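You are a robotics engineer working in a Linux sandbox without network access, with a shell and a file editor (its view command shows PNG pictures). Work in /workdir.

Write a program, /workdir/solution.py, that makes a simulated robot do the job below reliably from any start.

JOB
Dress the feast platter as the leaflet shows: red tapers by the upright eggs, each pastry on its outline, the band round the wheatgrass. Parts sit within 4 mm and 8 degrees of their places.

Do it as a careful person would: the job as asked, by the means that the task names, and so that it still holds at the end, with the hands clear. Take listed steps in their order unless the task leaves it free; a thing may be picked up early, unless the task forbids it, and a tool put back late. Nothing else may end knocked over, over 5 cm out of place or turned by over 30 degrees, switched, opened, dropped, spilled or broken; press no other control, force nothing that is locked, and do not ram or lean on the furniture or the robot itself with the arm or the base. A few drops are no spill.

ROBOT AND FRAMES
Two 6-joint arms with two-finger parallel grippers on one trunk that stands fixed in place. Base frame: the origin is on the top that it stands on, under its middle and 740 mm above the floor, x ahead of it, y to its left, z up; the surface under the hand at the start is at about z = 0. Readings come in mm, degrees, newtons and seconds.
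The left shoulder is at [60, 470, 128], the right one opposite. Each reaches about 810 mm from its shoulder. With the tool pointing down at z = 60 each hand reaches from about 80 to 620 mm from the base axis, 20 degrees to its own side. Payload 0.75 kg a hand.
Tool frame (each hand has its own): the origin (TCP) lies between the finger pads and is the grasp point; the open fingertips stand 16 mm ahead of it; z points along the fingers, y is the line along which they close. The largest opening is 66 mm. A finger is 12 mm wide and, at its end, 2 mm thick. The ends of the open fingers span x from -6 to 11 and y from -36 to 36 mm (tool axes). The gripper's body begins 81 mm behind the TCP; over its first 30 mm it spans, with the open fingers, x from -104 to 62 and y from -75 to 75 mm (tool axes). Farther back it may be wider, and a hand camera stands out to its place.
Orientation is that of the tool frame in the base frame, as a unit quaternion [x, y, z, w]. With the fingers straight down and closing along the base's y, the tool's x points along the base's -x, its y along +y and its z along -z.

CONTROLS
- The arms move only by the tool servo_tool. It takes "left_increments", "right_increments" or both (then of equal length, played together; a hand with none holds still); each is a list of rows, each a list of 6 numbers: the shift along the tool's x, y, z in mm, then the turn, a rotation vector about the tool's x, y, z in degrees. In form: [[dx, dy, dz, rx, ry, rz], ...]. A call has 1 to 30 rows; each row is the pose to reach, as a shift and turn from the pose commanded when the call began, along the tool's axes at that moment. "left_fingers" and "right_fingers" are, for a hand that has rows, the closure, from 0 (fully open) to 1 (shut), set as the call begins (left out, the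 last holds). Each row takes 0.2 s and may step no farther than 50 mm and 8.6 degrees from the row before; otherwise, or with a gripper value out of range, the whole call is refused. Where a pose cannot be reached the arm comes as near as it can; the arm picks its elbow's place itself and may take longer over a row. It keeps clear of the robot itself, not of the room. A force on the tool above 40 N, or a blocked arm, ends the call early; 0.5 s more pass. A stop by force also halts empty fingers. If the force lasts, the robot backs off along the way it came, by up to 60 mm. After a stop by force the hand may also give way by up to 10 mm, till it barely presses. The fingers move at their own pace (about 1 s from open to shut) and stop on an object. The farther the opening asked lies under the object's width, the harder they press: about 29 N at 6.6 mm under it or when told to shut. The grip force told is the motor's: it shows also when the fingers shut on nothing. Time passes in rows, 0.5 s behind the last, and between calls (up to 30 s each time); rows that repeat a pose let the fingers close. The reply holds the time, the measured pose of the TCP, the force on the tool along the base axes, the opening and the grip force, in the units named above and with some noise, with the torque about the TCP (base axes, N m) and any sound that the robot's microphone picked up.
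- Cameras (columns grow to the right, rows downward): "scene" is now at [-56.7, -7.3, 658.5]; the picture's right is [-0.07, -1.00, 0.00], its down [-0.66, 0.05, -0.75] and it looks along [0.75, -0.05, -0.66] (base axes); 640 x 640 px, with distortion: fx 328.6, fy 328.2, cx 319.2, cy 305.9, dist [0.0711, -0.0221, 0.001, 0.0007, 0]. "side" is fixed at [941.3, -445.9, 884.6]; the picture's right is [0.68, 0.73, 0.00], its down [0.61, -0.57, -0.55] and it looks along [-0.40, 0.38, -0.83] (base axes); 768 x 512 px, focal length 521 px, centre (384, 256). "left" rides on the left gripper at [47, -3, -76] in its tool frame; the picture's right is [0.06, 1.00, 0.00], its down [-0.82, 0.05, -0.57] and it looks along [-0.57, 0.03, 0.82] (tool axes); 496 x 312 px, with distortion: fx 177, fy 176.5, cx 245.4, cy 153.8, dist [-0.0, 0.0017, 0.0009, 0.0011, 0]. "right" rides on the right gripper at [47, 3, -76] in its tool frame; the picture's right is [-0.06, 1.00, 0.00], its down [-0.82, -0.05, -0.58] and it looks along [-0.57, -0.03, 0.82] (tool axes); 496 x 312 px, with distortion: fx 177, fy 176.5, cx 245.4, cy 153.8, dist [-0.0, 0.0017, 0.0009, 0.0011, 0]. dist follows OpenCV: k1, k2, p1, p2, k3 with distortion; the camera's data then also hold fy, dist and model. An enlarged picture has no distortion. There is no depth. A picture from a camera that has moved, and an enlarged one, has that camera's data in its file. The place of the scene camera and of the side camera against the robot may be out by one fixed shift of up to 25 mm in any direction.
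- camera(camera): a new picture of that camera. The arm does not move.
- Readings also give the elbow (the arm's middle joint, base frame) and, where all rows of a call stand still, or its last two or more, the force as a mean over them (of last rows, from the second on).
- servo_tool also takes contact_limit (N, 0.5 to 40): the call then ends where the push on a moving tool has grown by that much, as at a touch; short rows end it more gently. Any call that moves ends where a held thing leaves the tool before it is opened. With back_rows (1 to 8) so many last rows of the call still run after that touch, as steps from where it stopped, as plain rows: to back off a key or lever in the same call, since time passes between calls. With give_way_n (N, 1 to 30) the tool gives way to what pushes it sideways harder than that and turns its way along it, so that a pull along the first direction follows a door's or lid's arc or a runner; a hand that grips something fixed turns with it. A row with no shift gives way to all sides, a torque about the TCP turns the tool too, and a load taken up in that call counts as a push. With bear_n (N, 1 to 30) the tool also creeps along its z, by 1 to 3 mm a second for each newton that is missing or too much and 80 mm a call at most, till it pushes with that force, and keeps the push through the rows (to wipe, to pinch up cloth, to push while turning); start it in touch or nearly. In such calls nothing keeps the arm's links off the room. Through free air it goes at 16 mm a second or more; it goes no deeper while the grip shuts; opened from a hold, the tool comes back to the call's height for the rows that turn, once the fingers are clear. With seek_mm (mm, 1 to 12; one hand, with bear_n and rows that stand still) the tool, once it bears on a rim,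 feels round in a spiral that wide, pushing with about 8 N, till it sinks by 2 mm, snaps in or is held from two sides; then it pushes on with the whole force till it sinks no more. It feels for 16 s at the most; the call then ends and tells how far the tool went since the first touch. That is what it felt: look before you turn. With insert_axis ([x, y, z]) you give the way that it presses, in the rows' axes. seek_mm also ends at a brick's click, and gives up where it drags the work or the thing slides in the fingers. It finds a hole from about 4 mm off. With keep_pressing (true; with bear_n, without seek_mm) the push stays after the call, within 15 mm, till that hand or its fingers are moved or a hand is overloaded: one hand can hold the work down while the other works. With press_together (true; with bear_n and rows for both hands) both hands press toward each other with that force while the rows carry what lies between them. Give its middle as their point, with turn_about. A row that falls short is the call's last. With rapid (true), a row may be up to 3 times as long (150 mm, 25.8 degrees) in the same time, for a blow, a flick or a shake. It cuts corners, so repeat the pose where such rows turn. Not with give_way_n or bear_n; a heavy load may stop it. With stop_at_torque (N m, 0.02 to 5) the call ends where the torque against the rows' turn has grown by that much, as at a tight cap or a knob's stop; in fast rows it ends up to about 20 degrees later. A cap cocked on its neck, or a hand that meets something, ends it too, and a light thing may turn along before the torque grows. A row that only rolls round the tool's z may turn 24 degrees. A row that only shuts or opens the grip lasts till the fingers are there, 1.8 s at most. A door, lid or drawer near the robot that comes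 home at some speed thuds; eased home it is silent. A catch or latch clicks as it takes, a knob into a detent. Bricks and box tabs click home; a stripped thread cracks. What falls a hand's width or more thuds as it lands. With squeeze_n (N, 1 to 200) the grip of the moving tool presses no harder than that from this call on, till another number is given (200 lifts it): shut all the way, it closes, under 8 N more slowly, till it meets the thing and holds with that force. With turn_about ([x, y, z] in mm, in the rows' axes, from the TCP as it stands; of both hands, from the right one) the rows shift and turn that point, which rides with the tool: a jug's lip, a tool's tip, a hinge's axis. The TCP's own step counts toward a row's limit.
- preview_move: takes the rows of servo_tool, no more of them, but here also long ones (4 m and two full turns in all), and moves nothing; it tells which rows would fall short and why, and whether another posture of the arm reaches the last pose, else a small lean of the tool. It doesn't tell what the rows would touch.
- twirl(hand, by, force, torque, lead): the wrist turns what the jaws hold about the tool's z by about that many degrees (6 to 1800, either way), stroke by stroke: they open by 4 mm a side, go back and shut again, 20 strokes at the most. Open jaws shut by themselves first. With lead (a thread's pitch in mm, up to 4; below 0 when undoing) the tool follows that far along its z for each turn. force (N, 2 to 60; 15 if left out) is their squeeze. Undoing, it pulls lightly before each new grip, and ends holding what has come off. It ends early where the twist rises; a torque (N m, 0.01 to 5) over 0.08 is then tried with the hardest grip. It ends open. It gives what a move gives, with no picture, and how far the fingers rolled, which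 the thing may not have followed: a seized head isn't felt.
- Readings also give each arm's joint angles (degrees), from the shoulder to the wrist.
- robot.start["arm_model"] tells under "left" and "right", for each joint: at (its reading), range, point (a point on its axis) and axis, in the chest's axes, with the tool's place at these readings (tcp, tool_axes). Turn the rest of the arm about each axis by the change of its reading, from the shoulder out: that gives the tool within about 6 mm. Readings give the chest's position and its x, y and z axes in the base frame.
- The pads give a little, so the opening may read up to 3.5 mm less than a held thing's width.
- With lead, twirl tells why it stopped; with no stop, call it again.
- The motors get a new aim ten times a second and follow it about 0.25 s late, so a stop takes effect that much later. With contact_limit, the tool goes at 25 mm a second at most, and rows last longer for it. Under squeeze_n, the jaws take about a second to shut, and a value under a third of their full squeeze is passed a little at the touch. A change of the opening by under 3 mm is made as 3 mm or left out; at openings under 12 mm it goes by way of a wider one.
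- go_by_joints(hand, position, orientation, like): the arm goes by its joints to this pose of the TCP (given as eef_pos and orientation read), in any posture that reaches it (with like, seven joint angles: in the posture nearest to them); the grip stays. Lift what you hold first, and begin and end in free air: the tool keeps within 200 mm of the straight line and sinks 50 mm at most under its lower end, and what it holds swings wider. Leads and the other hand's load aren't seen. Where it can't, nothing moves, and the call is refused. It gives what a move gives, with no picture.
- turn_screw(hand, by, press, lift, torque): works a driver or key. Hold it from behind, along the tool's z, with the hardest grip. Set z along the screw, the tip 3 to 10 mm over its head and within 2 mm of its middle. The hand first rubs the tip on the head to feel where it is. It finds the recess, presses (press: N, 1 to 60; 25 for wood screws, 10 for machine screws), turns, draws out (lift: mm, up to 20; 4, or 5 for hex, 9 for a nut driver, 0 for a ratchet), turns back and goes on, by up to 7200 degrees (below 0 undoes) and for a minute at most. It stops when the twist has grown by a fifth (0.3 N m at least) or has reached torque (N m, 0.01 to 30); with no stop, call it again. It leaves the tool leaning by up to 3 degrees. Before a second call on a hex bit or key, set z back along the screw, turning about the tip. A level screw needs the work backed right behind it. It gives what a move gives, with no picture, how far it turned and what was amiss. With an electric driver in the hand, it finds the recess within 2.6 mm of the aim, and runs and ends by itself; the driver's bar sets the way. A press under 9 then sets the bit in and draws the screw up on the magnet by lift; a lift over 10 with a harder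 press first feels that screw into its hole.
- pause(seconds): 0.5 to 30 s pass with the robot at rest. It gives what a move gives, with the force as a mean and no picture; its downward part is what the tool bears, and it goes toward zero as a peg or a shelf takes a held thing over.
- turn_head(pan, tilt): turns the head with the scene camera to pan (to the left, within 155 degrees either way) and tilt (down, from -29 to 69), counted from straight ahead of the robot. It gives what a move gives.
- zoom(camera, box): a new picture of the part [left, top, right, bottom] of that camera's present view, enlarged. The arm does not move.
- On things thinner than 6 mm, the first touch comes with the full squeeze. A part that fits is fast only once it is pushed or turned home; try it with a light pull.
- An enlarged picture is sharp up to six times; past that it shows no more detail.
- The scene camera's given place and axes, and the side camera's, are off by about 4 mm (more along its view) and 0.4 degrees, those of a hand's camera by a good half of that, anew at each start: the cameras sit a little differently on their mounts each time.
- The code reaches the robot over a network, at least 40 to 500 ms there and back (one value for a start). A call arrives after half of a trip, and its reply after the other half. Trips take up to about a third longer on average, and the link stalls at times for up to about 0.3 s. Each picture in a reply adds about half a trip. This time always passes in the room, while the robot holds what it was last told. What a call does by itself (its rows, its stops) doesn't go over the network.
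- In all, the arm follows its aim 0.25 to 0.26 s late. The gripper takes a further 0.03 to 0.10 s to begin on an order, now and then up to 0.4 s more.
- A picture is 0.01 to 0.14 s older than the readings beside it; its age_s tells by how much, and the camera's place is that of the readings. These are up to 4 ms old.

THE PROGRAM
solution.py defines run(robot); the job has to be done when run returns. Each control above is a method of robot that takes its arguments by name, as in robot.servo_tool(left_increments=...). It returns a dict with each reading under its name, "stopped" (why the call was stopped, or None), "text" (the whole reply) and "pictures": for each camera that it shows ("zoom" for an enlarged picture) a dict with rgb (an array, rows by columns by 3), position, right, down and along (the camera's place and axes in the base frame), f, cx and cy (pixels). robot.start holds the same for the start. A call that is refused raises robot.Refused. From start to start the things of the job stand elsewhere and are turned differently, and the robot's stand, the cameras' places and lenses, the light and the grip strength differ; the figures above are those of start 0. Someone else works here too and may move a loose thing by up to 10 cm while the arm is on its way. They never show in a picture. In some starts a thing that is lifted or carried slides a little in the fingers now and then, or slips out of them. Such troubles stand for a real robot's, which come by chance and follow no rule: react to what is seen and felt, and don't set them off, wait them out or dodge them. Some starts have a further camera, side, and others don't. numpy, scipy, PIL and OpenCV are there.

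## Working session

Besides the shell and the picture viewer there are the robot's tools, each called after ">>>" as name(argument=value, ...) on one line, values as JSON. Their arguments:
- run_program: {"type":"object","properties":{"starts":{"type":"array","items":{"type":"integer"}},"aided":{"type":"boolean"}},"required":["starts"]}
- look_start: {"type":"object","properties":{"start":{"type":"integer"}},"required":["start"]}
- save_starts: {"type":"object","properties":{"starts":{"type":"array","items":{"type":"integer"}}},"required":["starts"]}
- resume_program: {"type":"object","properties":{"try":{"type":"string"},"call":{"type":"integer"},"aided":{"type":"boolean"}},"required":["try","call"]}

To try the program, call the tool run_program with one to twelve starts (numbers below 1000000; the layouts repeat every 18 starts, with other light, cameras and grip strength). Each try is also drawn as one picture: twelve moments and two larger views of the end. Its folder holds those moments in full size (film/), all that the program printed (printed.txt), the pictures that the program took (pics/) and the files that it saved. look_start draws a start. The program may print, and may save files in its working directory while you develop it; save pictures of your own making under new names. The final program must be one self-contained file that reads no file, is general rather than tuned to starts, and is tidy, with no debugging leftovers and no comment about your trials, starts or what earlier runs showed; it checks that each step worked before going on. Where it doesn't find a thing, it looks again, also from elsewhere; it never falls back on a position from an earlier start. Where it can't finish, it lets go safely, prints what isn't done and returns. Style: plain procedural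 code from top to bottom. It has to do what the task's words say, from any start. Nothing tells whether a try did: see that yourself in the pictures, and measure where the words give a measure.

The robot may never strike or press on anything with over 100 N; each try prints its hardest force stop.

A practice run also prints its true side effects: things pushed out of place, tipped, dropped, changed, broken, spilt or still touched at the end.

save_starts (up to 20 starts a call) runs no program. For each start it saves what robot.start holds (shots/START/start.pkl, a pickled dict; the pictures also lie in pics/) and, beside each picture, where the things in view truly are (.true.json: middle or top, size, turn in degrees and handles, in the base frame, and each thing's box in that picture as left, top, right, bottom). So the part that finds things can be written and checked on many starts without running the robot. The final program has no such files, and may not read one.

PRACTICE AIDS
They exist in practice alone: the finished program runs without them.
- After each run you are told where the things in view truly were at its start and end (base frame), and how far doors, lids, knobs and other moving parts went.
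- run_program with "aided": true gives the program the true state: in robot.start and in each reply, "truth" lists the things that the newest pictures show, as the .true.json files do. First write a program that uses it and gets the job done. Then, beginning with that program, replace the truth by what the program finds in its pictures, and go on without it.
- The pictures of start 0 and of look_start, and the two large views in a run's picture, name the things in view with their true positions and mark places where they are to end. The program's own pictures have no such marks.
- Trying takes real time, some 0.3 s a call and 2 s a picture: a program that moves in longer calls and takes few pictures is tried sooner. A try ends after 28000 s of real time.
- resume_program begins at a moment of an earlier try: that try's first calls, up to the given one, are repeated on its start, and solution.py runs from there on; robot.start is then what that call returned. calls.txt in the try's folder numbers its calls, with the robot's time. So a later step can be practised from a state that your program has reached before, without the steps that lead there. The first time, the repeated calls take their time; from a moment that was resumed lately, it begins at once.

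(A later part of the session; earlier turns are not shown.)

```bash
cd /workdir && cat src/p3c_world.py
```

```text
# ---------------------------------------------------------------- keeping track of the table

STRIPS = (-570, -430, -290, -150, -10, 110, 230, 360, 480)
# For a thing in a fitting: how high it sits, the height on it at which it is held, and its play there.
SEATS = {("egg", "cup"): (3.3, 25, 4), ("egg", "ring"): (2, 25, 0.6), ("band", "pot"): (36, 0, 2.5),
         ("pot", "collar"): (0, 3, 0.5), ("red taper", "socket"): (0, 7, 0.4), ("yellow taper", "socket"): (0, 7, 0.4)}
LIKENESS = {"pot": 0.27, "red taper": 0.5, "yellow taper": 0.47, "band": 0.36, "egg": 0.5, "pakhlava": 0.45,
            "shekerbura": 0.42, "platter": 0.4, **dict.fromkeys(FALLEN, 0.57), "upturned shekerbura": 0.62}


def ground(points, margin=0.0):
    """Height of the table, board or platter under the points."""
    height = np.where(norm(points[..., :2] - WORLD["platter"][:2, 3], axis=-1) < 163 + margin, FLOOR, 0.0)
    for board in WORLD["boards"]:
        inside = np.all(np.abs((points - board[:3, 3]) @ board[:3, :2]) < BOARD_HALF + margin, -1)
        height = np.where(inside, BOARD_TOP, height)
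    return height


def table_edge():
    """How far ahead the table ends, judged by the boards."""
    return min(board[0, 3] for board in WORLD["boards"]) + 230


def on_platter(pose, platter=None):
    return norm(pose[:2, 3] - (WORLD["platter"] if platter is None else platter)[:2, 3]) < 160


def scenery(*but):
    """All that stands on the table, but for the given things and those in a hand."""
    platter = WORLD["platter"]
    fittings = ([dict(kind="platter", pose=platter), dict(kind="collar", pose=platter)]
                + [dict(kind="ring", pose=platter @ turn("z", a) @ shift(122)) for a in (60, 180, 300)]
                + [dict(kind="socket", pose=platter @ turn("z", a) @ shift(65)) for a in range(0, 360, 60)])
    but += tuple(ARM[hand]["held"] for hand in HANDS)
    return [thing for thing in WORLD["fixed"] + fittings + WORLD["things"] if not any(thing is one for one in but)]


def obstacles(*but):
    return np.vstack([placed_balls(thing["kind"], thing["pose"]) for thing in scenery(*but)])


def seat(kind, pose):
    """Where the thing sits in a fitting: its point that is held there, where that belongs, and the play."""
    for other in scenery() if kind == "egg" or pose[2, 2] > 0.9 else ():
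        if (kind, other["kind"]) in SEATS:
            height, held_at, play = SEATS[kind, other["kind"]]
            place = apply(other["pose"], [0, 0, height + held_at])
            if norm((apply(pose, [0, 0, held_at]) - place)[:2]) < (8 if kind == "pot" else 13):
                return [0, 0, held_at], place, play
    return None


def sunk_in(kind, pose, others):
    """How deep a thing at this pose would lie in each of the balls."""
    mine = placed_balls(kind, pose)
    return np.max(mine[:, 3:] + others[:, 3] - norm(mine[:, None, :3] - others[:, :3], axis=-1), 0)


def downhill(kind, pose):
    """The way that a pastry slopes off a board's edge or off another thing, or nothing where it lies flat."""
    if kind not in PASTRIES:
        return None
    ring, place = circle(38, 0, 36), pose[:3, 3]
    heights = ground(ring + place)
    if np.ptp(heights) > 5:
        return heading(-heights @ ring)
    props = near(obstacles(*[thing for thing in WORLD["things"] if norm(thing["pose"][:3, 3] - place) < 20]),
                 place[None], 40)
    props = props[sunk_in(kind, shift(*place[:2], heights.max()) @ turn("z", heading(pose[:3, 0])), props) > 4]
    return heading(place - props[:, :3].mean(0)) if len(props) else None


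def resting(kind, pose):
    if downhill(kind, pose) is not None:
        return pose
    fitting = seat(kind, pose)
    return shift(z=fitting[1][2] - apply(pose, fitting[0])[2] if fitting else -height_over_ground(kind, pose)) @ pose


def slid(view, kind, pose, rise):
    """The pose that lies so much higher and looks the same from this camera."""
    ray = middle_of(kind, pose) - view["pose"][:3, 3]
    return frame(ray * rise / min(ray[2], -1)) @ pose


def set_down(view, kind, pose):
    for _ in range(2):
        pose = slid(view, kind, pose, resting(kind, pose)[2, 3] - pose[2, 3])
    return resting(kind, pose)


def flat_sight(view, kind, guesses, span, others=(), parts=None):
    return sight(view, kind, guesses, span, lambda pose: belief(kind, pose, [9, 9, 0.01, 0.01, 0.01, 4]), others, parts)


def find_furniture(robot):
    """Find the leaflet's stand and both boards, and with them the holders, cups and tea things."""
    found = []
    for kind, x, y, yaws in (("leaflet", 290, 0, range(-30, 31, 2)), ("board", 490, 290, range(-10, 11)),
                             ("board", 490, -350, range(-10, 11))):
        for span in (110, 220):
            view = look(robot, "scene", around((x - 100 * (kind == "leaflet"), y), 150 + span))
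            seen = flat_sight(view, kind, [shift(x, y) @ turn("z", yaw) for yaw in yaws], span, found[:1])
            if seen["agreement"] > 0.25:
                break
        else:
            raise Trouble(f"the {kind} was not found")
        found.append(seen)
    leaflet, left, right = (seen["pose"] for seen in found)
    WORLD["boards"] = [left, right]
    WORLD["fixed"] = ([dict(kind="leaflet", pose=leaflet), dict(kind="tea things", pose=left)]
                      + [dict(kind="cup", pose=right @ shift(100, y, BOARD_TOP)) for y in (-78, 0, 78)]
                      + [dict(kind="holder", pose=right @ shift(x, y - 1, BOARD_TOP))
                         for x in (-114, -61) for y in (-75, 0, 75)])


def leanings(view, kind, pose):
    """The pose, or for a pastry by a board's edge or on another thing the ways that it may lie there."""
    way, found = downhill(kind, pose), []
    if way is None:
        return [pose]
    level = frame(pose[:3, 3]) @ turn("z", heading(pose[:3, 0]))
    heights, askew = ground(pose[:3, 3] + circle(38, 0, 36)), wrap(way - heading(WORLD["boards"][0][:3, 0]), 90)
    if np.ptp(heights) > 5:
        slopes = itertools.product((way - askew, way)[:1 + (abs(askew) > 12)], (9, 18, 27), [0])
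        slopes = [(0, 0, BOARD_TOP), (0, 0, 0), *slopes]
    else:
        lowest = float(ground(pose[:3, 3] + apply(turn("z", way), [20, 0, 0])))
        slopes = [(0, 0, lowest), *itertools.product((way - 25, way + 25), (14, 27, 40), [lowest])]
    for way, tilt, lowest in slopes:
        lean = spun(kind, level, [tilt], turn("z", way)[:3, :3], "y")[0]
        lean = slid(view, kind, lean, lowest - apply(lean, KINDS[kind]["body"])[:, 2].min())
        if (ground(lean[:3, 3], 3 if lowest > FLOOR else -5) > FLOOR) == (lowest > FLOOR):
            found.append(lean)
    return found or [pose]


def resting_belief(kind, pose):
    """What is expected of a thing that rests somewhere about this pose."""
    if downhill(kind, pose) is not None:
        return belief(kind, pose, [8, 8, 1.5, 4, 4, 15])
    if seat(kind, pose):
        (point, place, play), rough = seat(kind, pose), belief(kind, pose, [8, 8, 8, 4, 4, 15])
        return lambda trial: np.r_[rough(trial), (apply(trial, point) - place) / [play, play, 0.7]]
    tilt = 1.0 if pose[2, 2] > 0.999 and not on_platter(pose) else 4.0
    return belief(kind, pose, [8, 8, 8, tilt, tilt, 15], resting=True)


def resting_sight(view, kind, guesses, span, others):
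    return sight(view, kind, [set_down(view, kind, guess) for guess in guesses], span,
                 lambda pose: resting_belief(kind, set_down(view, kind, pose)), others)


def convincing(seen, share=1.0, visible=0.25):
    return seen["agreement"] > share * LIKENESS[seen["kind"]] and seen["visible"] > visible and seen["colouring"] > 0.5


def spun(kind, pose, angles, axes=np.eye(3), axis="z"):
    """The pose turned about its middle by each of the angles."""
    pivot = frame(middle_of(kind, pose), axes)
    return [pivot @ turn(axis, angle) @ inv(pivot) @ pose for angle in angles]


def attitudes(kind, fallen):
    """The ways a thing may rest."""
    if kind in PASTRIES:
        return [turn("z", yaw) for yaw in range(0, 180 if kind == "pakhlava" else 360, 15)]
    lying = [turn("z", yaw) @ turn("y", {"egg": 101, "pot": 97}.get(kind, 90))
             for yaw in range(0, 360, 10 if "taper" in kind else 20)]
    return [np.eye(4)] + lying * (fallen or kind == "egg")


def missing(kind):
    return KINDS[sort_of(kind)]["count"] - sum(sort_of(thing["kind"]) == sort_of(kind) for thing in WORLD["things"])


def overlaps(kind, pose, allowed):
    """Whether a thing at this pose would lie inside one that is known."""
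    return any(sunk_in(kind, pose, placed_balls(other["kind"], other["pose"])).max() > allowed
               for other in WORLD["things"]
               if norm(other["pose"][:3, 3] - pose[:3, 3]) < 130 and {kind, other["kind"]} != {"pot", "band"})


def framed(view, kind, pose):
    return not hidden(view, apply(pose, KINDS[kind]["body"]), []).any()


def admit(seen):
    """Add a sighting to the things known, unless it is weak, lies where nothing can or has proved false before."""
    kind, pose = seen["kind"], seen["pose"]
    false = any(kind == its and norm(middle_of(kind, pose) - place) < 9 for its, place in WORLD["mirages"])
    share = 1.1 if kind == "shekerbura" else 1.0 if on_platter(pose) else 0.82
    weak = not convincing(seen, share + 0.3 * ramp(seen["visible"], 0.6, 0.25))
    beyond = middle_of(kind, pose)[0] > table_edge() + 15 or abs(pose[1, 3]) > 620
    if not missing(kind) or weak or false or beyond or overlaps(kind, pose, 5.5):
        return False
    WORLD["things"].append(seen)
    return True


def rough_poses(view, kind, centres, fallen):
    """Where near the centres the picture roughly resembles a thing of this kind; best first."""
    tint = KINDS[kind]["parts"][0]["tint"]
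    level = [shift(z=7 - apply(pose, KINDS[kind]["body"])[:, 2].min()) @ pose for pose in attitudes(kind, fallen)]
    poses = [frame([*centre, 0] - middle_of(kind, pose) * [1, 1, 0]) @ pose for centre in centres for pose in level]
    rough = candidates(view, [piece for piece in KINDS[kind]["parts"] if piece["normals"] is None], poses, 65, 1.5,
                       [thing for thing in WORLD["things"] if KINDS[thing["kind"]]["parts"][0]["tint"] is tint])
    return [pose for pose in rough[:400] if framed(view, kind, pose)]


def search(view, kind, centres, fallen):
    """Add the things of this kind that show near the centres and are not known yet."""
    forms = [kind] + [form for form in FALLEN if fallen and WORLD["doubt"] >= 1 and sort_of(form) == kind]
    for form in forms:
        rough, failures = rough_poses(view, form, centres, fallen) if missing(kind) else [], 0
        while rough and missing(kind) and failures < (4 if form == kind else 2):
            alike = [norm(middle_of(form, pose) - middle_of(form, rough[0])) < 14 for pose in rough]
            here, rough = list(itertools.compress(rough, alike)), [pose for pose, same in zip(rough, alike) if not same]
            if overlaps(form, here[0], 8 if len(forms) == 1 else 16):
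                continue
            if kind in PASTRIES:
                tries = [(its, spun(its, lean, range(0, 180 if its == "pakhlava" else 360, 6), lean[:3, :3]), 13)
                         for its in forms for lean in leanings(view, its, here[0])]
            else:
                tries = [(kind, spun(kind, pose, (0, -7, 7)), 5) for upright in (True, False)
                         for pose in [pose for pose in here if (pose[2, 2] > 0.7) == upright][:2]]
            sightings = [resting_sight(view, *trial, scenery()) for trial in tries]
            failures += not admit(max(sightings, key=lambda seen: seen["agreement"] + 0.12 * seen["pose"][2, 2]
                                      - LIKENESS[seen["kind"]]))


def forget(thing):
    WORLD["things"] = [other for other in WORLD["things"] if other is not thing]


def distrust(thing):
    """Forget the thing, and do not take what shows there for it again."""
    forget(thing)
    WORLD["mirages"].append((thing["kind"], middle_of(thing["kind"], thing["pose"])))
    raise Trouble(f"the {thing['kind']} is not as it seemed")


def recheck(view):
    """Confirm, follow or forget each known thing that the picture should show.

    What was once seen to sit in its fitting on the platter stays there as long as its colours show.
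    """
    for thing in [thing for thing in scenery() if sort_of(thing["kind"]) in LOOSE]:
        kind, pose, others = thing["kind"], thing["pose"], scenery(thing)
        bodies = blockers(view, kind, pose, others)
        edges = framed(view, kind, pose) and all_edges(view, pose, KINDS[kind]["parts"], 1.2, bodies)
        if not edges or edges["clear"].mean() < 0.3:
            continue
        borne, thing["view"] = agreement(edges, pose), view
        shows = on_platter(pose) and colouring(view, kind, pose, others) > 0.5
        if borne < 1.3 * LIKENESS[kind] and not (shows and thing.get("seated")):
            seen = resting_sight(view, kind, spun(kind, pose, (0, -6, 6)), 8, others)
            if convincing(seen, 0.9) and seen["agreement"] > borne + 0.12:
                thing.update(seen)
            elif borne < 0.55 * LIKENESS[kind] and edges["clear"].mean() > 0.45 and not (shows and in_place(thing)):
                forget(thing)
        thing["seated"] = kind not in PASTRIES and in_place(thing)


def move_platter(pose):
    for thing in scenery():
        if sort_of(thing["kind"]) in LOOSE and on_platter(thing["pose"]):
            thing["pose"] = pose @ inv(WORLD["platter"]) @ thing["pose"]
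    WORLD["platter"] = pose


def find_platter(robot, wide=True):
    """Follow the platter, with what lies on it; returns the picture, or nothing where it is not found nearby."""
    for span, yaws in ((10, (0, -3, 3)), (140, range(-56, 57, 4)))[:1 + wide]:
        for _ in range(2):
            before = WORLD["platter"]
            view = look(robot, "scene", around(before[:3, 3], 165 + span, 0, 60))
            others = [thing for thing in scenery() if thing["kind"] != "platter"]
            seen = flat_sight(view, "platter", spun("platter", before, yaws), span, others)
            if seen["agreement"] < LIKENESS["platter"] * (0.6 if span > 10 else 1):
                break
            move_platter(shift(*seen["pose"][:2, 3], FLOOR) @ turn("z", heading(seen["pose"][:3, 0])))
            if span == 10:
                return view
            span, yaws = 10, (0, -3, 3)
    if wide:
        raise Trouble("the platter was not found")
    return None


def survey(robot, everywhere=False):
    """Check the platter and the side of the table that is worked from next; look all over for whatever is missing."""
    views, boards = {}, np.mean([board[0, 3] for board in WORLD["boards"]])

    def strip(x, y):
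        if (x, y) not in views:
            views[x, y] = look(robot, "scene", box([x - 200, x + 200], [y - 105, y + 105], [0, 100]))
            recheck(views[x, y])
        return views[x, y]

    view = find_platter(robot)
    recheck(view)
    for kind, slot in open_slots(filter(missing, LOOSE)):
        admit(resting_sight(view, kind, [WORLD["platter"] @ slot], 0, scenery()))
    for thing in WORLD["things"]:
        if not on_platter(thing["pose"]) and (everywhere or sort_of(thing["kind"]) in next_step()):
            x = boards + (35 if thing["pose"][0, 3] > boards - 135 else -130)
            strip(x, min(STRIPS, key=lambda y: abs(y - thing["pose"][1, 3]) - 60 * ((x, y) in views)))
    for (x, fallen), kind in itertools.product(((35, False), (-130, False), (35, True), (-130, True)), LOOSE):
        home = 300 if KINDS[kind]["hand"] == "left" else -350
        for y in sorted(STRIPS, key=lambda y: abs(y - home)):
            if missing(kind) and abs(y - home) < 500 and (everywhere or kind in next_step() or x > 0 and not fallen):
                search(strip(boards + x, y), kind, box(boards + x + np.array([-150, -40, 70, 170]), [y - 40, y + 40],
                                                       [0])[:, :2], fallen)


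def look_around(robot, kind):
    """Search from above with the hands' cameras for what the scene camera does not show."""
    home = 300 if KINDS[kind]["hand"] == "left" else -350
    for y, x in itertools.product(sorted(range(-460, 430, 220), key=lambda y: abs(y - home))[:4], (120, -100)):
        hand, spot = HANDS[y < 0], np.array([WORLD["home"][0, 3] + x, y, 0])
        outward = unit((spot - SHOULDER[hand]) * [1, 1, 0])
        above = within_reach(hand, pointing_down(spot - 130 * outward + [0, 0, 210], heading(outward)))
        if missing(kind) and travel(robot, hand, above, must=False):
            search(look(robot, hand, around(spot, 150)), kind, box(*(spot[:2, None] + [-55, 55]), [0])[:, :2], True)
            travel(robot, hand, PARK[hand])


def inspect(robot, hand, thing):
    """Refine a resting thing's pose with the hand's camera; trouble where it is not there."""
    kind, pose, others = thing["kind"], thing["pose"], scenery(thing)
    view = look(robot, hand, around(middle_of(kind, pose), KINDS[kind]["radius"] + 8, 0, 2 * middle_of(kind, pose)[2]))
    families = [spun(kind, lean, (0, -6, 6)) for way in spun(kind, pose, (0, 180)[:1 + (kind in PASTRIES[1:])])
                for lean in leanings(thing["view"], kind, way)]
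    if kind == "egg":
        ways = [set_down(thing["view"], kind, frame(middle_of(kind, pose) - middle_of(kind, way)) @ way)
                for way in attitudes(kind, True)]
        families += [ways[:1], ways[1:]]
    best = (-np.inf, None, None)
    for guesses in families:
        close = resting_sight(view, kind, guesses, 9, others)
        far = resting_sight(thing["view"], kind, [close["pose"]], 9, others)
        apart = norm(middle_of(kind, close["pose"]) - middle_of(kind, far["pose"]))
        score = close["agreement"] + far["agreement"] - apart / 12
        if convincing(close, 0.85) and apart < 7 and score > best[0]:
            best = (score, close, far)
    if best[1] is None:
        distrust(thing)
    thing["pose"] = merged(kind, [seen for seen in best[1:] if convincing(seen, 0.85)],
                           resting_belief(kind, resting(kind, best[1]["pose"])), hand)


def merged(kind, sightings, surprise, trusted):
    """One pose from the sightings of a hand's camera and of the scene camera, true to the trusted one."""
    slack = [0.25 if seen["view"]["camera"] == trusted else 0.8 for seen in sightings]
    pose = sightings[0]["pose"]
    for reach in (12, 4, 2):
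        pose = adjust(kind, pose, [seen["edges"] for seen in sightings], surprise, reach, slack)
    return pose


FIRM, SLACK = [1, 0.7, 1, 1, 1.2, 1.5], [3, 1, 3, 2, 6, 3]


def sight_held(view, kind, poses, span, doubt, grip):
    return sight(view, kind, poses, span, lambda rough: belief(kind, rough, doubt, grip[:3, :3]), scenery())


def support(sightings):
    """The share of all visible outline that the pictures bear out."""
    return np.average([seen["agreement"] for seen in sightings], weights=[seen["visible"] + 0.01 for seen in sightings])


def has_slid(robot, hand, measure):
    """Look whether the held thing has moved in the fingers and, if asked, measure how it sits there."""
    thing, grip = ARM[hand]["held"], tool(hand)
    kind, pose, pivot = thing["kind"], grip @ thing["in_hand"], grip @ frame(PAD)
    span = middle_of(kind, pose) + (KINDS[kind]["radius"] + 6) * box(*[(-0.8, 0.8)] * 3)
    views = [look(robot, camera, span) for camera in (("scene",) if kind == "pot" else (hand, "scene")[:1 + measure])]
    sightings, slid = [sight_held(view, kind, [pose], 0, FIRM, grip) for view in views], False
    if support(sightings) < 1.3 * LIKENESS[kind] and sightings[0]["visible"] > 0.3:
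        guesses = [pivot @ turn("y", angle) @ inv(pivot) @ pose for angle in sorted(range(-42, 43, 6), key=abs)]
        guesses += spun(kind, pose, range(-48, 49, 6), pose[:3, :3]) if kind in PASTRIES else []
        first = max((sight_held(views[0], kind, guesses[:count], reach, SLACK, grip) for count, reach in ((3, 5), (99, 16))),
                    key=lambda seen: seen["agreement"] * min(seen["visible"], sightings[0]["visible"]))
        again = [first] + [sight_held(view, kind, [first["pose"]], 5, SLACK, grip) for view in views[1:]]
        if convincing(first, 0.85) and support(again) > support(sightings) + (0.12 if measure else 0.28):
            sightings, slid = again, True
    sightings = [seen for seen in sightings if convincing(seen, 0.7, 0.15)]
    if sightings and measure:
        pose = merged(kind, sightings, belief(kind, pose, SLACK if slid else FIRM, grip[:3, :3]), "scene")
    thing["pose"], thing["in_hand"] = pose, inv(grip) @ pose
    return slid
```

```bash
cd /workdir && cat src/p4_move.py src/p5_calib.py; cat dev/hook_log.py; cat dev/hook_skew.py; cat dev/lib.py dev/ed.py; cat build.sh
```

```text
# ---------------------------------------------------------------- keeping clear

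def faces(corners):
    return np.unique(ConvexHull(corners).equations.round(3), axis=0)


PAD = np.array([3.0, 0, 12])
FINGER = np.vstack([box(xs, ys, [z]) for z, xs, ys in (
    (16, (-2, 9), (0, 2.5)), (-20, (-15, 17), (3.3, 18.5)), (-50, (-27, 29), (6, 27.5)), (-81, (-24, 24), (6, 29)))])
BODY = [box((-38, 32), (-75, 75), (-104, -80)), box((-114, -38), (-23, 23), (-141, -91)),
        box((32, 62), (-14, 14), (-94, -71)), box((-42, 26), (-30, 30), (-225, -104))]
FINGER_FACES, BODY_FACES = faces(FINGER), [faces(part) for part in BODY]
FOREARM_FACES = faces(box((-42, 42), (-42, 42), (-35, 335)))
FINGER_EDGES = np.vstack([FINGER[:4] + (FINGER[4:8] - FINGER[:4]) * t for t in np.linspace(0, 1, 7)] + [FINGER[8:]])


def depth(points, planes):
    """Distance from a convex body, below nought inside it."""
    return np.max(points @ planes[:, :3].T + planes[:, 3], -1)


def gripper_bodies(pose, gap):
    return ([FINGER_FACES @ inv(pose @ np.diag([1, side, 1, 1]) @ shift(y=gap / 2)) for side in (1, -1)]
            + [planes @ inv(pose) for planes in BODY_FACES])


def arm_bodies(camera):
    """Faces of the parts of the arms that may be in this camera's way."""
    if camera != "scene":
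        return gripper_bodies(tool(camera), ARM[camera]["gap"])[:2]
    bodies = []
    for hand in HANDS:
        elbow = ARM[hand]["base"] @ links(hand, ARM[hand]["q"] + ARM[hand]["offsets"])[2]
        bodies += gripper_bodies(tool(hand), ARM[hand]["gap"]) + [FOREARM_FACES @ inv(elbow)]
    return bodies


def near(balls, points, reach):
    low, high = points.min(0) - reach, points.max(0) + reach
    return balls[np.all((balls[:, :3] + balls[:, 3:] > low) & (balls[:, :3] - balls[:, 3:] < high), 1)]


def hand_room(pose, opening, balls):
    """Least distance from the gripper to the balls, and its least height above the ground."""
    local = (balls[:, :3] - pose[:3, 3]) @ pose[:3, :3]
    close = (np.abs(local[:, 1]) < 100 + balls[:, 3]) & (np.abs(local[:, 0] + 25) < 115 + balls[:, 3])
    local, radius = local[close], balls[close, 3]
    low = local[:, 2] > -105 - radius
    folded = np.c_[local[low, 0], np.abs(local[low, 1]) - opening / 2, local[low, 2]]
    room = np.min(depth(folded, FINGER_FACES) - radius[low], initial=25)
    high = local[:, 2] < -45 + radius
    for planes in BODY_FACES:
        room = np.min(depth(local[high], planes) - radius[high] - 2, initial=room)
    edge = FINGER_EDGES + [0, opening / 2, 0]
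    points = apply(pose, np.vstack([edge, edge * [1, -1, 1], *BODY]))
    return room, np.min(points[:, 2] - ground(points, 3))


def arm_room(hand, q, balls):
    """Least distance from the upper arm, elbow and forearm to the balls."""
    parts = [ARM[hand]["base"] @ part for part in links(hand, q + ARM[hand]["offsets"])]
    spine = np.vstack([apply(parts[1], [[0, 0, z] for z in (180, 240, 300)]),
                       apply(parts[2], [[0, 0, z] for z in range(0, 301, 30)])])
    balls = near(balls, spine, 70)
    return np.min(norm(spine[:, None] - balls[:, :3], axis=-1) - balls[:, 3] - 45, initial=25)


def load_room(pose, load, balls):
    """Least distance from a carried thing, given as balls in the tool frame, to the balls and the ground."""
    centres = apply(pose, load[:, :3])
    balls = near(balls, centres, 25 + load[:, 3].max())
    gaps = norm(centres[:, None] - balls[:, :3], axis=-1) - balls[:, 3] - load[:, 3:]
    return min(np.min(gaps, initial=25), np.min(centres[:, 2] - load[:, 3] - ground(centres, 8)))


def room_at(hand, q, opening, balls, load=None):
    pose = tool_at(hand, q)
    room = min(*hand_room(pose, opening, balls), arm_room(hand, q, balls) + 6)
    return room if load is None else min(room, load_room(pose, load, balls))


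def within_reach(hand, pose):
    """The pose, drawn towards the shoulder as far as needed to keep the elbow bent."""
    for _ in range(60):
        q = joints_for(hand, pose)
        if min(q[2], q[2] + ARM[hand]["offsets"][2]) > JOINT_LOW[2] - 2:
            break
        wrist = pose[:3, 3] - HAND_LENGTH * pose[:3, 2] - SHOULDER[hand]
        pose = frame(-2 * unit(wrist * [1, 1, 0])) @ pose
    return pose


def lifted(hand, pose, height):
    return within_reach(hand, shift(z=max(0.0, height - pose[2, 3])) @ pose)


def swing(hand, start, end, height, pace, bow):
    """Postures of an eased move by the joints, the tool kept at or above the height and bowed to one side."""
    a, b = joints_for(hand, start), joints_for(hand, end)
    steps = tool_at(hand, a + (b - a) * np.linspace(0, 1, 9)[:, None])
    steps = np.array([to_row(inv(p) @ q) for p, q in zip(steps, steps[1:])])
    count = 1 + int(11 * max(norm(steps[:, :3], axis=1).max() / pace, norm(steps[:, 3:], axis=1).max() / 7.5)
                    + 2 * abs(bow) / pace)
    shares, aside = np.arange(1, count + 1) / count, bow * unit(np.cross([0, 0, 1], end[:3, 3] - start[:3, 3]))
    path = []
    for share in shares - 0.06 * np.sin(2 * np.pi * shares):
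        plain = a + (b - a) * share
        bowed = frame(aside * np.sin(np.pi * share ** 1.5)) @ tool_at(hand, plain)
        raised = joints_for(hand, lifted(hand, bowed, height))
        path.append(allowed(raised if np.abs(raised - plain).max() < 40 else plain))
    return path


def route(hand, goal, opening, balls, load):
    """Up, across and down to the goal, no higher than needed; nothing where no way is clear.

    A load goes round things rather than over them.
    """
    start, pace = tool(hand), 40 if load is None else 30
    ends = min(room_at(hand, q, opening, balls, load) for q in (ARM[hand]["q"], joints_for(hand, goal)))
    ways = itertools.product(np.arange(min(start[2, 3], goal[2, 3]), 330, 12), (12, 7),
                             [0] if load is None else (0, -35, 35, -70, 70, -105, 105))
    for height, needed, bow in sorted(ways, key=lambda way: way[0] - (12 if load is None else 4) * way[1] + abs(way[2]) / 6):
        above, over = lifted(hand, start, height), lifted(hand, goal, height)
        rise = line(hand, start, above, 20) if height > start[2, 3] + 1 else []
        across = swing(hand, above, over, height, pace, bow)
        sink = line(hand, over, goal, 15) if height > goal[2, 3] + 1 else []
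        corners = [ARM[hand]["q"], *rise][-1:] + across
        finer = [(a + b) / 2 for a, b in zip(corners, across)] + across
        if (np.abs(np.diff(corners, axis=0)).max() < (16 if bow else 90)
                and all(room_at(hand, q, opening, balls, load) > needed for q in finer)
                and all(room_at(hand, q, opening, balls, load) > min(ends - 2, 4) for q in rise + sink)):
            return rise + rise[-1:] + across + across[-1:] * bool(sink) + sink
    return None


def travel(robot, hand, goal, opening=None, must=True):
    """Take the hand, with what it holds, to the goal by a clear way."""
    arm = ARM[hand]
    options = {} if opening is None else {hand + "_fingers": closure(opening)}
    for _ in range(3):
        held = arm["held"]
        load = None if held is None else placed_balls(held["kind"], held["in_hand"])
        path = route(hand, goal, max(arm["gap"], opening or 0), obstacles(), load)
        if path is None:
            break
        stopped = drive(robot, {hand: path}, **options)
        if not stopped:
            return True
        if held is not None and not holding(hand):
            raise Trouble(f"the {held['kind']} slipped out")
        anchor(robot, hand)
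    if must:
        raise Trouble(f"the {hand} hand found no clear way")
    return False


# ---------------------------------------------------------------- calibrating the arms

PARK = {hand: pointing_down([260, -520 * SIDE[hand], 260]) for hand in HANDS}
VIEWPOINTS = np.array([[-14, 28, 48, -29, 95, -64], [-7, -4, 110, 9, 34, -118], [-8, 22, 84, -39, 30, -70],
                       [-18, 39, 51, 38, 101, -30], [-35, 2, 114, 60, 53, -11], [-6, 22, 72, 10, 98, 16],
                       [-2, 22, 85, 46, 33, 74], [-13, 49, 36, 48, 80, 134], [-43, 11, 89, 41, 72, 156]], float)
ARM_DOUBT = np.r_[[3] * 6, 15, 15, 3, 0.6, 0.6, 0.6, 1.5, 1.5, 5, 0.25, 0.25, 0.25]


def take_stock(robot):
    for store in (ARM, LENS, WORLD):
        store.clear()
    for camera in ("scene",) + HANDS:
        LENS[camera] = dict(robot.start["pictures"][camera], gain=np.ones(3, np.float32))
    WORLD.update(scene=given_pose(LENS["scene"]), platter=shift(510, 0, FLOOR), things=[], boards=[], fixed=[],
                 mirages=[], abandoned=[], doubt=0, step=(), finished=False)
    for hand in HANDS:
        ARM[hand] = dict(sent=reading_pose(robot.start, hand), held=None, lag=np.c_[np.zeros(6), -SAG, FRICTION],
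                         lag_spread=np.tile(np.diag([0.1, 0.2, 0.1]) ** 2, (6, 1, 1)),
                         given_mount=inv(reading_pose(robot.start, hand)) @ given_pose(LENS[hand]))
        set_errors(hand, np.zeros(18))
    note(robot.start)


def set_errors(hand, errors):
    ARM[hand].update(offsets=errors[:6], mount=ARM[hand]["given_mount"] @ from_row(errors[12:]),
                     base=frame(SHOULDER[hand]) @ from_row(errors[6:12]) @ frame(-SHOULDER[hand]))


def fit_arm(hand, sightings):
    """Fit joint offsets, base and camera mount to the platter poses seen; returns each sighting's misfit."""
    errors, trust = np.zeros(18), np.ones(len(sightings))

    def misfit(change):
        set_errors(hand, errors + change)
        return np.concatenate([root @ to_row(inv(seen) @ inv(tool_at(hand, q) @ ARM[hand]["mount"]) @ WORLD["platter"])
                               for q, seen, root in sightings])

    for turn_of_fit in range(7):
        error, slope = jacobian(misfit, 18)
        sizes = norm(error.reshape(-1, 6), axis=1)
        if turn_of_fit > 2:
            trust = 1 / (1 + (sizes / 4) ** 2)
        weight = np.repeat(trust, 6)
        errors = errors - np.linalg.solve(slope.T @ (slope * weight[:, None]) + np.diag(ARM_DOUBT ** -2.0),
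                                          slope.T @ (weight * error) + errors / ARM_DOUBT ** 2)
    set_errors(hand, errors)
    return sizes


def sight_platter(robot, hand, first):
    """The platter's pose in the hand camera, or nothing where too little of it shows."""
    platter = WORLD["platter"]
    view = look(robot, hand, around(platter[:3, 3], 220 if first else 175))
    yaw = heading(platter[:3, 0])
    guesses = [platter, search_platter(view, platter[:3, 3], 75, yaw + np.arange(-12, 13, 2))]
    fits = [fit_marks(view, guess, [20, 20, 20, 5, 5, 5], (16, 12, 8, 6, 4, 3, 2)) for guess in guesses]
    seen, information, count = max(fits, key=lambda fit: fit[2])
    if count < 120:
        return []
    if first:
        balance(hand, view, seen)
    spread = 9 * inv(information) + np.diag([0.15] * 3 + [0.04] * 3) ** 2
    return [(view["q"], inv(view["pose"]) @ seen, np.linalg.cholesky(inv(spread)).T)]


def calibrate(robot, hand):
    """Look at the platter from many postures to learn where this hand truly is."""
    for _ in range(3):
        sightings, before = [], WORLD["platter"]
        facing = SIDE[hand] * heading(before[:3, 3] - SHOULDER[hand])
        for viewpoint in VIEWPOINTS:
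            q = viewpoint + [min(facing, 52), 0, 0, 0, 0, 0] - ARM[hand]["offsets"]
            if travel(robot, hand, tool_at(hand, q), must=False):
                sightings += sight_platter(robot, hand, not sightings)
            if sightings:
                sizes = fit_arm(hand, sightings)
        travel(robot, hand, PARK[hand])
        find_platter(robot)
        if sightings and np.sum(sizes < 4) >= 5 and norm(to_row(inv(before) @ WORLD["platter"])) < 1.5:
            return
    raise Trouble(f"the {hand} arm could not be calibrated")

import pickle,time,functools,traceback
np.set_printoptions(precision=1,suppress=True,linewidth=200)
_S=dict(calls=0,pics=0,truth=None,off=np.zeros(3),force=0,t=0)
_NAME={'wheatgrass pot':'pot','red band':'band','feast egg':'egg','saffron pakhlava':'pakhlava','red taper':'red taper','yellow taper':'yellow taper','copper feast platter':'platter'}
_W={}; _T0=time.time(); _MOVES=[]
_LOG=open('log.txt','w')
def log(*a): print('%4d/%3d %4.0fs'%(_S['calls'],_S['pics'],_S['t']),*a,file=_LOG,flush=True)
class _Robot:
    def __init__(s,r): s.r=r; s.start=r.start; s.Refused=r.Refused
    def __getattr__(s,n):
        def f(**k):
            if n=='servo_tool' and _S.get('dump'): pass
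            t0=time.time(); rep=getattr(s.r,n)(**k); _W[n]=_W.get(n,0)+time.time()-t0; _S['calls']+=1; _S['pics']+=n=='zoom'
            if rep.get('truth'): _S['truth']=rep['truth']
            if 'time' in rep: _S['t']=rep['time']; _S['rep']={a:b for a,b in rep.items() if a not in('pictures','truth')}
            if rep.get('stopped'): log('STOPPED',rep['stopped'])
            _S['text']=rep.get('text','')
            if n=='servo_tool' and ('short' in _S['text'] or 'reach' in _S['text']): log('TEXT',_S['text'][:300])
            if 'heard' in rep.get('text','') or 'sound' in rep.get('text',''): log('SOUND',[l for l in rep['text'].split('\n') if 'heard' in l or 'sound' in l])
            return rep
        return f
def _true(thing):
    if not _S['truth']: return ''
    c=[t for t in _S['truth'] if _NAME.get(t['name'],t['name'])==thing['kind']]
    m=middle_of(thing['kind'],thing['pose'])
    if not c: return ''
    t=min(c,key=lambda t:norm(np.array(t['centre'])+_S['off']-m)); e=m-np.array(t['centre'])-_S['off']
    return ' err %s tilt %.0f/%s'%(e,angle_between(thing['pose'][:3,2],[0,0,1]),t.get('tilt')) if norm(e)<40 else ''
def _wrap(name,after=None,before=None):
    f=globals()[name]
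    def g(*a,**k):
        pre=before(*a,**k) if before else None
        r=f(*a,**k)
        if after: after(r,pre,*a,**k)
        return r
    globals()[name]=g
def _lv(r,pre,robot):
    if robot.start.get('truth'): _S['off']=np.r_[WORLD['platter'][:2,3]-robot.start['truth'][0]['centre'][:2],0]
    log('platter',WORLD['platter'][:2,3],'off',_S['off'])
_wrap('level_world',_lv)
_wrap('calibrate',lambda r,p,robot,h:log('calibrated',h,ARM[h]['offsets']))
def _lean(T): return angle_between(T[:3,2],[0,0,-1])
_wrap('plan_move',lambda r,p,h,t,g:log(' plan',t['kind'],t['pose'][:3,3],'None' if r is None else ('lean %.0f %.0f open %s %s final %d'%(_lean(r['take']),_lean(r['put']),r['opening'],r['release'],r['final']),np.array(r['cost']).T.round(1).tolist())))
_wrap('inspect',lambda r,p,robot,h,t:log(' inspect change',to_row(inv(p)@t['pose']),_true(t)),lambda robot,h,t:t['pose'])
def _fh(r,p,robot,h,m):
    t=ARM[h]['held']; d=t['in_hand']@inv(p)
    log('  held','SLID' if r else '',_S.pop('seen',''),'gap %.1f'%ARM[h]['gap'],'moved',middle_of(t['kind'],t['in_hand'])-middle_of(t['kind'],p),to_row(d)[3:],_true(t))
_wrap('has_slid',_fh,lambda robot,h,m:(_S.pop('seen',0),ARM[h]['held']['in_hand'])[1])
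_wrap('sight_held',lambda x,p,*a:_S.update(seen=_S.get('seen','')+' %s%.2f/%.1f'%(x['view']['camera'][0],x['agreement'],x['visible'])))
_wrap('fingers',lambda r,p,robot,g,*a,**k:log('  fingers',{h:(round(float(g[h]),1),ARM[h]['gap'],_S['rep'][h+'_finger_force']) for h in g}))
_wrap('settle',lambda r,p,robot,h,*a,**k:log('  settle',r,'n',_S['calls']-p,'F',np.array(_S['rep'][h+'_contact_force'])),lambda *a,**k:_S['calls'])
def _lo(r,p,robot,h,goal,height,exp):
    t=ARM[h]['held']; log('  lower',height,r,t['pose'][:3,3]-goal[:3,3]-[0,0,height],'%.1f deg'%misplacement(t['kind'],t['pose'],goal)[1])
_wrap('lower',_lo)
def _fp(r,p,robot,*a):
    d=to_row(inv(p)@WORLD['platter'])[[0,1,5]]
    if norm(d)>0.5: log('  platter moved',d)
_wrap('find_platter',_fp,lambda *a:WORLD['platter'])
def _st(r,p,robot,a,g):
    log(' stroke %.0f got %.1f centre'%(a,r),WORLD['platter'][:2,3]-p[:2,3],[(round(heading(apply(p@g[h],PAD)-p[:3,3])%360),round(_lean(g[h]))) for h in HANDS])
_wrap('stroke',_st,lambda *a:WORLD['platter'])
def _sv(r,p,robot,*a):
    out=[]
    for t in WORLD['things']:
        if on_platter(t['pose']) and t['kind'] in SLOTS:
            d,a=min(misplacement(t['kind'],t['pose'],WORLD['platter']@s) for s in SLOTS[t['kind']]); out.append('%s %.1f/%.0f'%(t['kind'][:3],d,a))
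    log('survey missing',{k:missing(k) for k in LOOSE if missing(k)},'|',' '.join(out))
    _snap()
_wrap('survey',_sv)
def _snap():
    def bare(t): return {k:v for k,v in t.items() if k not in('view','edges')}
    pickle.dump(dict(ARM={h:dict(ARM[h],held=None) for h in HANDS},WORLD=dict(WORLD,things=[bare(t) for t in WORLD['things']]),LENS={k:dict(v,rgb=np.zeros(v['rgb'].shape[:2]+(0,))) for k,v in LENS.items()},off=_S['off']),open('state%04d.pkl'%_S['calls'],'wb'))
_wrap('advance',None,lambda robot,k:log('ADVANCE',k,'doubt %.1f'%WORLD['doubt']))
_wrap('pinch',None,lambda robot,h,t,m:log(' PINCH',t['kind'],t['pose'][:3,3],'yaw %.0f tilt %.0f'%(heading(t['pose'][:3,0]),angle_between(t['pose'][:3,2],[0,0,1])),'axis %.0f lean %.0f open %.0f'%(heading(m['take'][:3,1]),_lean(m['take']),m['opening'])))
_wrap('admit',lambda r,p,s:r and _S['calls']>150 and log(' admit',s['kind'],s['pose'][:3,3],'yaw %.0f tilt %.0f a %.2f'%(heading(s['pose'][:3,0]),angle_between(s['pose'][:3,2],[0,0,1]),s['agreement'])))
_wrap('look_around',None,lambda robot,k:log('LOOK AROUND',k))
def print(*a,_p=print,**k):
    _p(*a,**k)
    if not k: log('PRINT',*a)
def _pl(r,p,robot,poses,**k):
    for h in poses: _MOVES.append((_S['calls'],h,_S.get('in','')=='settle',len(poses[h]),*p[h],link_angles(h,ARM[h]['sent']),ARM[h]['q'],ARM[h]['lag'].copy(),ARM[h]['held'] is not None))
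_wrap('play',_pl,lambda robot,poses,**k:{h:(link_angles(h,ARM[h]['sent']),ARM[h]['q']) for h in poses})
_wrap('settle',lambda *a,**k:_S.update({'in':''}),lambda *a,**k:_S.update({'in':'settle'}))
_wrap('route',lambda r,p,h,g,o,b,load:load is not None and log('  route','None' if r is None else '%d rows top %.0f'%(len(r),max(tool_at(h,q)[2,3] for q in r))))
def _pack(v):
    v=dict(v); g=LENS[v['camera']]['gain']; v['gain']=g; v['png']=cv2.imencode('.png',np.uint8(np.clip(np.round(v.pop('image')/g),0,255)),[cv2.IMWRITE_PNG_COMPRESSION,1])[1]; return v
_VIEWS=[]
_wrap('look',lambda r,p,*a,**k:_VIEWS.append(r))
def _record(name):
    f=globals()[name]
    def g(robot,*a,**k):
        def bare(t): return {k:(_pack(v) if k=='view' else v) for k,v in t.items() if k!='edges' and (k!='view' or any(t is x for x in a))}
        idx=lambda t:None if t is None else [i for i,x in enumerate(WORLD['things']) if x is t][0]
        d=pickle.dumps(dict(ARM={h:dict(ARM[h],held=idx(ARM[h]['held'])) for h in HANDS},WORLD=dict(WORLD,things=[bare(t) for t in WORLD['things']]),args=[('thing',idx(x)) if isinstance(x,dict) else x for x in a],off=_S['off']))
        n=len(_VIEWS); c=_S['calls']
        try: return f(robot,*a,**k)
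        finally:
            pickle.dump(dict(state=d,views=[_pack(v) for v in _VIEWS[n:]],truth=_S['truth'],name=name),open('rec%04d_%s.pkl'%(c,name),'wb'))
            if name!='find_platter': _VIEWS.clear()
    globals()[name]=g
for _n in ('has_slid','inspect','survey','find_platter'): _record(_n)
_run=run
def run(robot):
    try: _run(_Robot(robot))
    except Exception: log(traceback.format_exc()); raise
    finally: log('END wall %.0f'%(time.time()-_T0),{k:round(v) for k,v in _W.items()}); pickle.dump(_MOVES,open('moves.pkl','wb')); pickle.dump(_S['truth'],open('truth.pkl','wb'))

def _trial(robot,thing,skew,roll,flat_high):
    kind=thing['kind']; h='left'
    chord={'shekerbura':36+skew*0.24,'pakhlava':34.2+skew*0.5}[kind]; opening=min(66,chord+12)
    def options():
        out=[]
        for sg,flip,ps,rs in itertools.product((1,-1),(0,180),(1,-1),(1,-1)):
            if kind=='shekerbura':
                ax=sg*skew; pt=np.array([2.8-11.6*(skew/60)**2,7*sg*(skew/60)**2,0]); nat=0
            else:
                nat=sg*59; ax=sg*(59-skew); pt=np.zeros(3)
            pitch=ps*30; r=rs*roll
            pt[2]=2.8+np.abs([np.cos(np.radians(pitch)),*np.sin(np.radians([pitch,r]))])@[4,6,opening/2]
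            G=grip(pt,ax-90+flip,pitch,r); a=heading(G[:3,2])
            if skew and abs(wrap(nat-a,180))>abs(wrap(ax-a,180)): continue
            if kind=='shekerbura' and roll and (G[0,2]<0)!=flat_high: continue
            T=thing['pose']@G; c=awkwardness(h,kind,T[None],ground(thing['pose'][:3,3],-20))[0]
            c+=np.abs(joints_for(h,T)-ARM[h]['q']).max()/100+20*(hand_room(T,opening,obstacles(thing))[0]<3)
            out.append((c,G))
        return min(out,key=lambda o:o[0])
    c,G=options()
    if c>15: log('TRIAL skip',kind,skew,roll,flat_high); return False
    travel(robot,h,shift(z=35)@thing['pose']@G,opening); inspect(robot,h,thing)
    before=thing['pose']; T=before@G
    descend(robot,h,T,35); fingers(robot,{h:0},3,rows=10); g0=ARM[h]['gap']
    thing['in_hand'],ARM[h]['held']=inv(tool(h))@thing['pose'],thing
    res='ok'; turn_=0; g1=0
    try:
        if not holding(h): raise Trouble('missed')
        glide(robot,{h:shift(z=14)@T},6); glide(robot,{h:shift(-30,0,14)@T},15); glide(robot,{h:shift(z=14)@T},15); g1=ARM[h]['gap']
        if not holding(h): raise Trouble('lost')
        i0=thing['in_hand']; has_slid(robot,h,True); turn_=to_row(inv(i0)@thing['in_hand'])
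        glide(robot,{h:shift(z=2)@T},6)
    except Trouble as t: res=str(t)[-70:-40] if len(str(t))>40 else str(t)
    fingers(robot,{h:opening},rows=6); ARM[h]['held']=None; forget(thing)
    glide(robot,{h:within_reach(h,shift(z=40)@tool(h))}); anchor(robot,h)
    travel(robot,h,PARK[h]); c=before[:3,3]
    search(look(robot,'scene',around(c,110)),kind,[c[:2]],False)
    new=[t for t in WORLD['things'] if t['kind']==kind and norm(t['pose'][:3,3]-c)<70 and not t.get('old')]
    d=to_row(inv(before)@twin(kind,new[0]['pose'],before)) if new else None
    log('TRIAL',kind[:3],'skew',skew,'roll',roll,'flat_high',int(flat_high),res,'gap %.1f %.1f'%(g0,g1),'inhand',turn_,'after',d,'ax %.0f'%wrap(heading(G[:3,1]),180))
    return True
def run(robot):
    robot=_Robot(robot); take_stock(robot); prepare(robot); WORLD['abandoned']=list(STEPS[:4]); survey(robot,True)
    rng=np.random.default_rng(int(robot.start['left_eef_pos'][0]*10))
    M=[(s,r,f) for s in (0,30,45,60) for r in (0,10,15,20) for f in (True,False) if (s,r)!=(0,0)]
    P=[(s,r,False) for s in (0,14,28,40) for r in (0,12,20,28) if (s,r)!=(0,0)]
    for kind,L,n in (('shekerbura',M,18),('pakhlava',P,9)):
        T=[t for t in WORLD['things'] if t['kind']==kind]
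        thing=min(T,key=lambda t:ease('left',kind,t['pose'],obstacles(t))+norm(t['pose'][:2,3]-[450,300])/100)
        for t in WORLD['things']: t['old']=t is not thing
        fresh=True; done=0
        for k in rng.permutation(len(L)):
            T=[t for t in WORLD['things'] if t['kind']==kind and not t.get('old')]
            if not T:
                park(robot); survey(robot,True); T=[t for t in WORLD['things'] if t['kind']==kind and not t.get('old')]
                if not T: break
            if fresh or downhill(kind,T[0]['pose']) is not None:
                if not attempt(robot,transfer,'left',T[0],[]): let_go(robot); continue
                fresh=False
            try: ok=_trial(robot,T[0],*L[k]); done+=ok
            except (Trouble,robot.Refused) as t: log('TRIAL trouble',t); let_go(robot)
            if done>=n: break
    park(robot); log('END')
import sys,pickle,time,glob,json,os; sys.path[:0]=['/workdir/dev','/workdir']
import numpy as np
SRC=''.join(open(f).read() for f in sorted(glob.glob('/workdir/src/p*.py')))
exec(compile(SRC,'SRC','exec'))
open('/tmp/SRC.py','w').write(SRC)
from base import unpack
from mont import mont
np.set_printoptions(precision=1,suppress=True,linewidth=190)
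class R: pass
DATA={0:'006_start0',1:'006_start1',**{s:'009_start%d'%s for s in (3,5,6,7,8,9,11,13,15,17)}}
def view_of(v):
    v=dict(v); v['image']=cv2.imdecode(v['png'],1).astype(np.float32)*v['gain']
    if 'arms' not in v: v['arms']=[FINGER_FACES@inv(v['tool']@np.diag([1,k,1,1])@shift(y=33)) for k in (1,-1)] if 'tool' in v else []
    return v
def refloor(views=()):
    for k,v in dict(mirages=[],abandoned=[],doubt=0,home=WORLD['platter']).items(): WORLD.setdefault(k,v)
    D=shift(z=FLOOR-WORLD['platter'][2,3])
    if D[2,3]==0: return
    WORLD['platter']=D@WORLD['platter']; WORLD['scene']=D@WORLD['scene']
    for h in HANDS: ARM[h]['base']=D@ARM[h]['base']
    for t in WORLD.get('things',[]):
        if on_platter(t['pose']): t['pose']=D@t['pose']
    for v in list(views)+[t['view'] for t in WORLD.get('things',[]) if 'view' in t]:
        v['pose']=D@v['pose']; v['arms']=[p@inv(D) for p in v['arms']]
        if 'tool' in v: v['tool']=D@v['tool']
def load(s):
    d=pickle.load(open('/workdir/runs/%s/data.pkl'%DATA[s],'rb'))
    for k,st in (('ARM',ARM),('WORLD',WORLD),('LENS',LENS)): st.clear(); st.update(d[k])
    d['scene']=[view_of(v) for v in d['scene']]; d['hand']=[(n,c,view_of(v)) for n,c,v in d['hand']]
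    refloor(d['scene']+[x[2] for x in d['hand']])
    return d
def bgr(v,k=1): 
    im=np.uint8(np.clip(np.nan_to_num(v['image'] if isinstance(v,dict) else v),0,255))[...,::-1].copy()
    return im if k==1 else cv2.resize(im,None,fx=k,fy=k,interpolation=cv2.INTER_CUBIC)
def dots(im,px,k=1,col=(0,255,0),r=1):
    for p in np.asarray(px).reshape(-1,2):
        if np.all(np.abs(p)<5000): cv2.circle(im,tuple(np.int32((p*k-.5)*16)),int(r*16),col,-1,cv2.LINE_AA,4)
    return im
def show(v,things,centre,half=45,size=300,edges=None):
    c=np.array(centre,float); sc=v['f']/norm(c-v['pose'][:3,3]); k=size/(2*half*sc); p0=project(v,c)-half*sc
    im=cv2.warpAffine(bgr(v),np.array([[k,0,(.5-p0[0])*k-.5],[0,k,(.5-p0[1])*k-.5]]),(size,size),flags=cv2.INTER_CUBIC)
    for t in things:
        for p in KINDS[t['kind']]['parts'] or [part(KINDS[t['kind']]['body'],None,40)]: dots(im,outline(v,t['pose'],p,p['count'])[1]-p0,k,(255,255,0),.9)
    if edges: dots(im,edges['pixels'][edges['strength']>.3]-p0,k,(0,255,0),.7)
    return im
def inview(v,c,m=20):
    p=project(v,np.array(c,float)); return np.all(p>m) and np.all(p<np.array(v['image'].shape[1::-1])-m) and apply(inv(v['pose']),c)[2]>30
def log(*a): pass
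def furnish(d):
    global look
    keep=look; seq=iter([d['scene'][4],d['scene'][2],d['scene'][3]]*3); look=lambda *a,**k: next(seq)
    WORLD.update(fixed=[],things=[]); find_furniture(None); look=keep
    for h in HANDS: ARM[h]['held']=None
NAME={'wheatgrass pot':'pot','red band':'band','feast egg':'egg','saffron pakhlava':'pakhlava','red taper':'red taper','yellow taper':'yellow taper'}
def replay(path):
    """restore the state of a recorded call; look() then serves its views"""
    global look
    r=pickle.load(open(path,'rb')); d=pickle.loads(r['state'])
    ARM.clear(); ARM.update(d['ARM']); WORLD.clear(); WORLD.update(d['WORLD'])
    for t in WORLD['things']:
        if 'view' in t: t['view']=view_of(t['view'])
    for h in HANDS:
        if ARM[h]['held'] is not None: ARM[h]['held']=WORLD['things'][ARM[h]['held']]
    r['args']=[WORLD['things'][a[1]] if isinstance(a,tuple) else a for a in d['args']]; r['off']=d['off']
    r['views']=[view_of(v) for v in r['views']]; refloor(r['views'])
    def look(robot,camera,points=None):
        c=[v for v in r['views'] if v['camera']==camera]
        if points is None or len(c)==1: return c[0]
        m=np.mean(points,0); return min(c,key=lambda v:norm(project(v,m)-np.array(v['image'].shape[1::-1])/2))
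    return r
def truth_of(r,thing):
    c=[t for t in r['truth'] or [] if NAME.get(t['name'])==thing['kind']]; m=middle_of(thing['kind'],thing['pose'])
    return min(c,key=lambda t:norm(np.array(t['centre'])+r['off']-m)) if c else None
def sub(p,a,b):
    p='/workdir/'+p; s=open(p).read(); assert s.count(a)==1,(p,s.count(a),a); open(p,'w').write(s.replace(a,b))
def between(p,a,b,new):
    p='/workdir/'+p; s=open(p).read(); i=s.index(a); j=s.index(b,i) if b else len(s); open(p,'w').write(s[:i]+new+s[j:])
#!/bin/sh
# build.sh [hook ...]: solution.py = src/p*.py + hooks
cd /workdir; cat src/p*.py > solution.py; for h in "$@"; do cat dev/$h.py >> solution.py; done; python3 -m py_compile solution.py && wc -l solution.py
```

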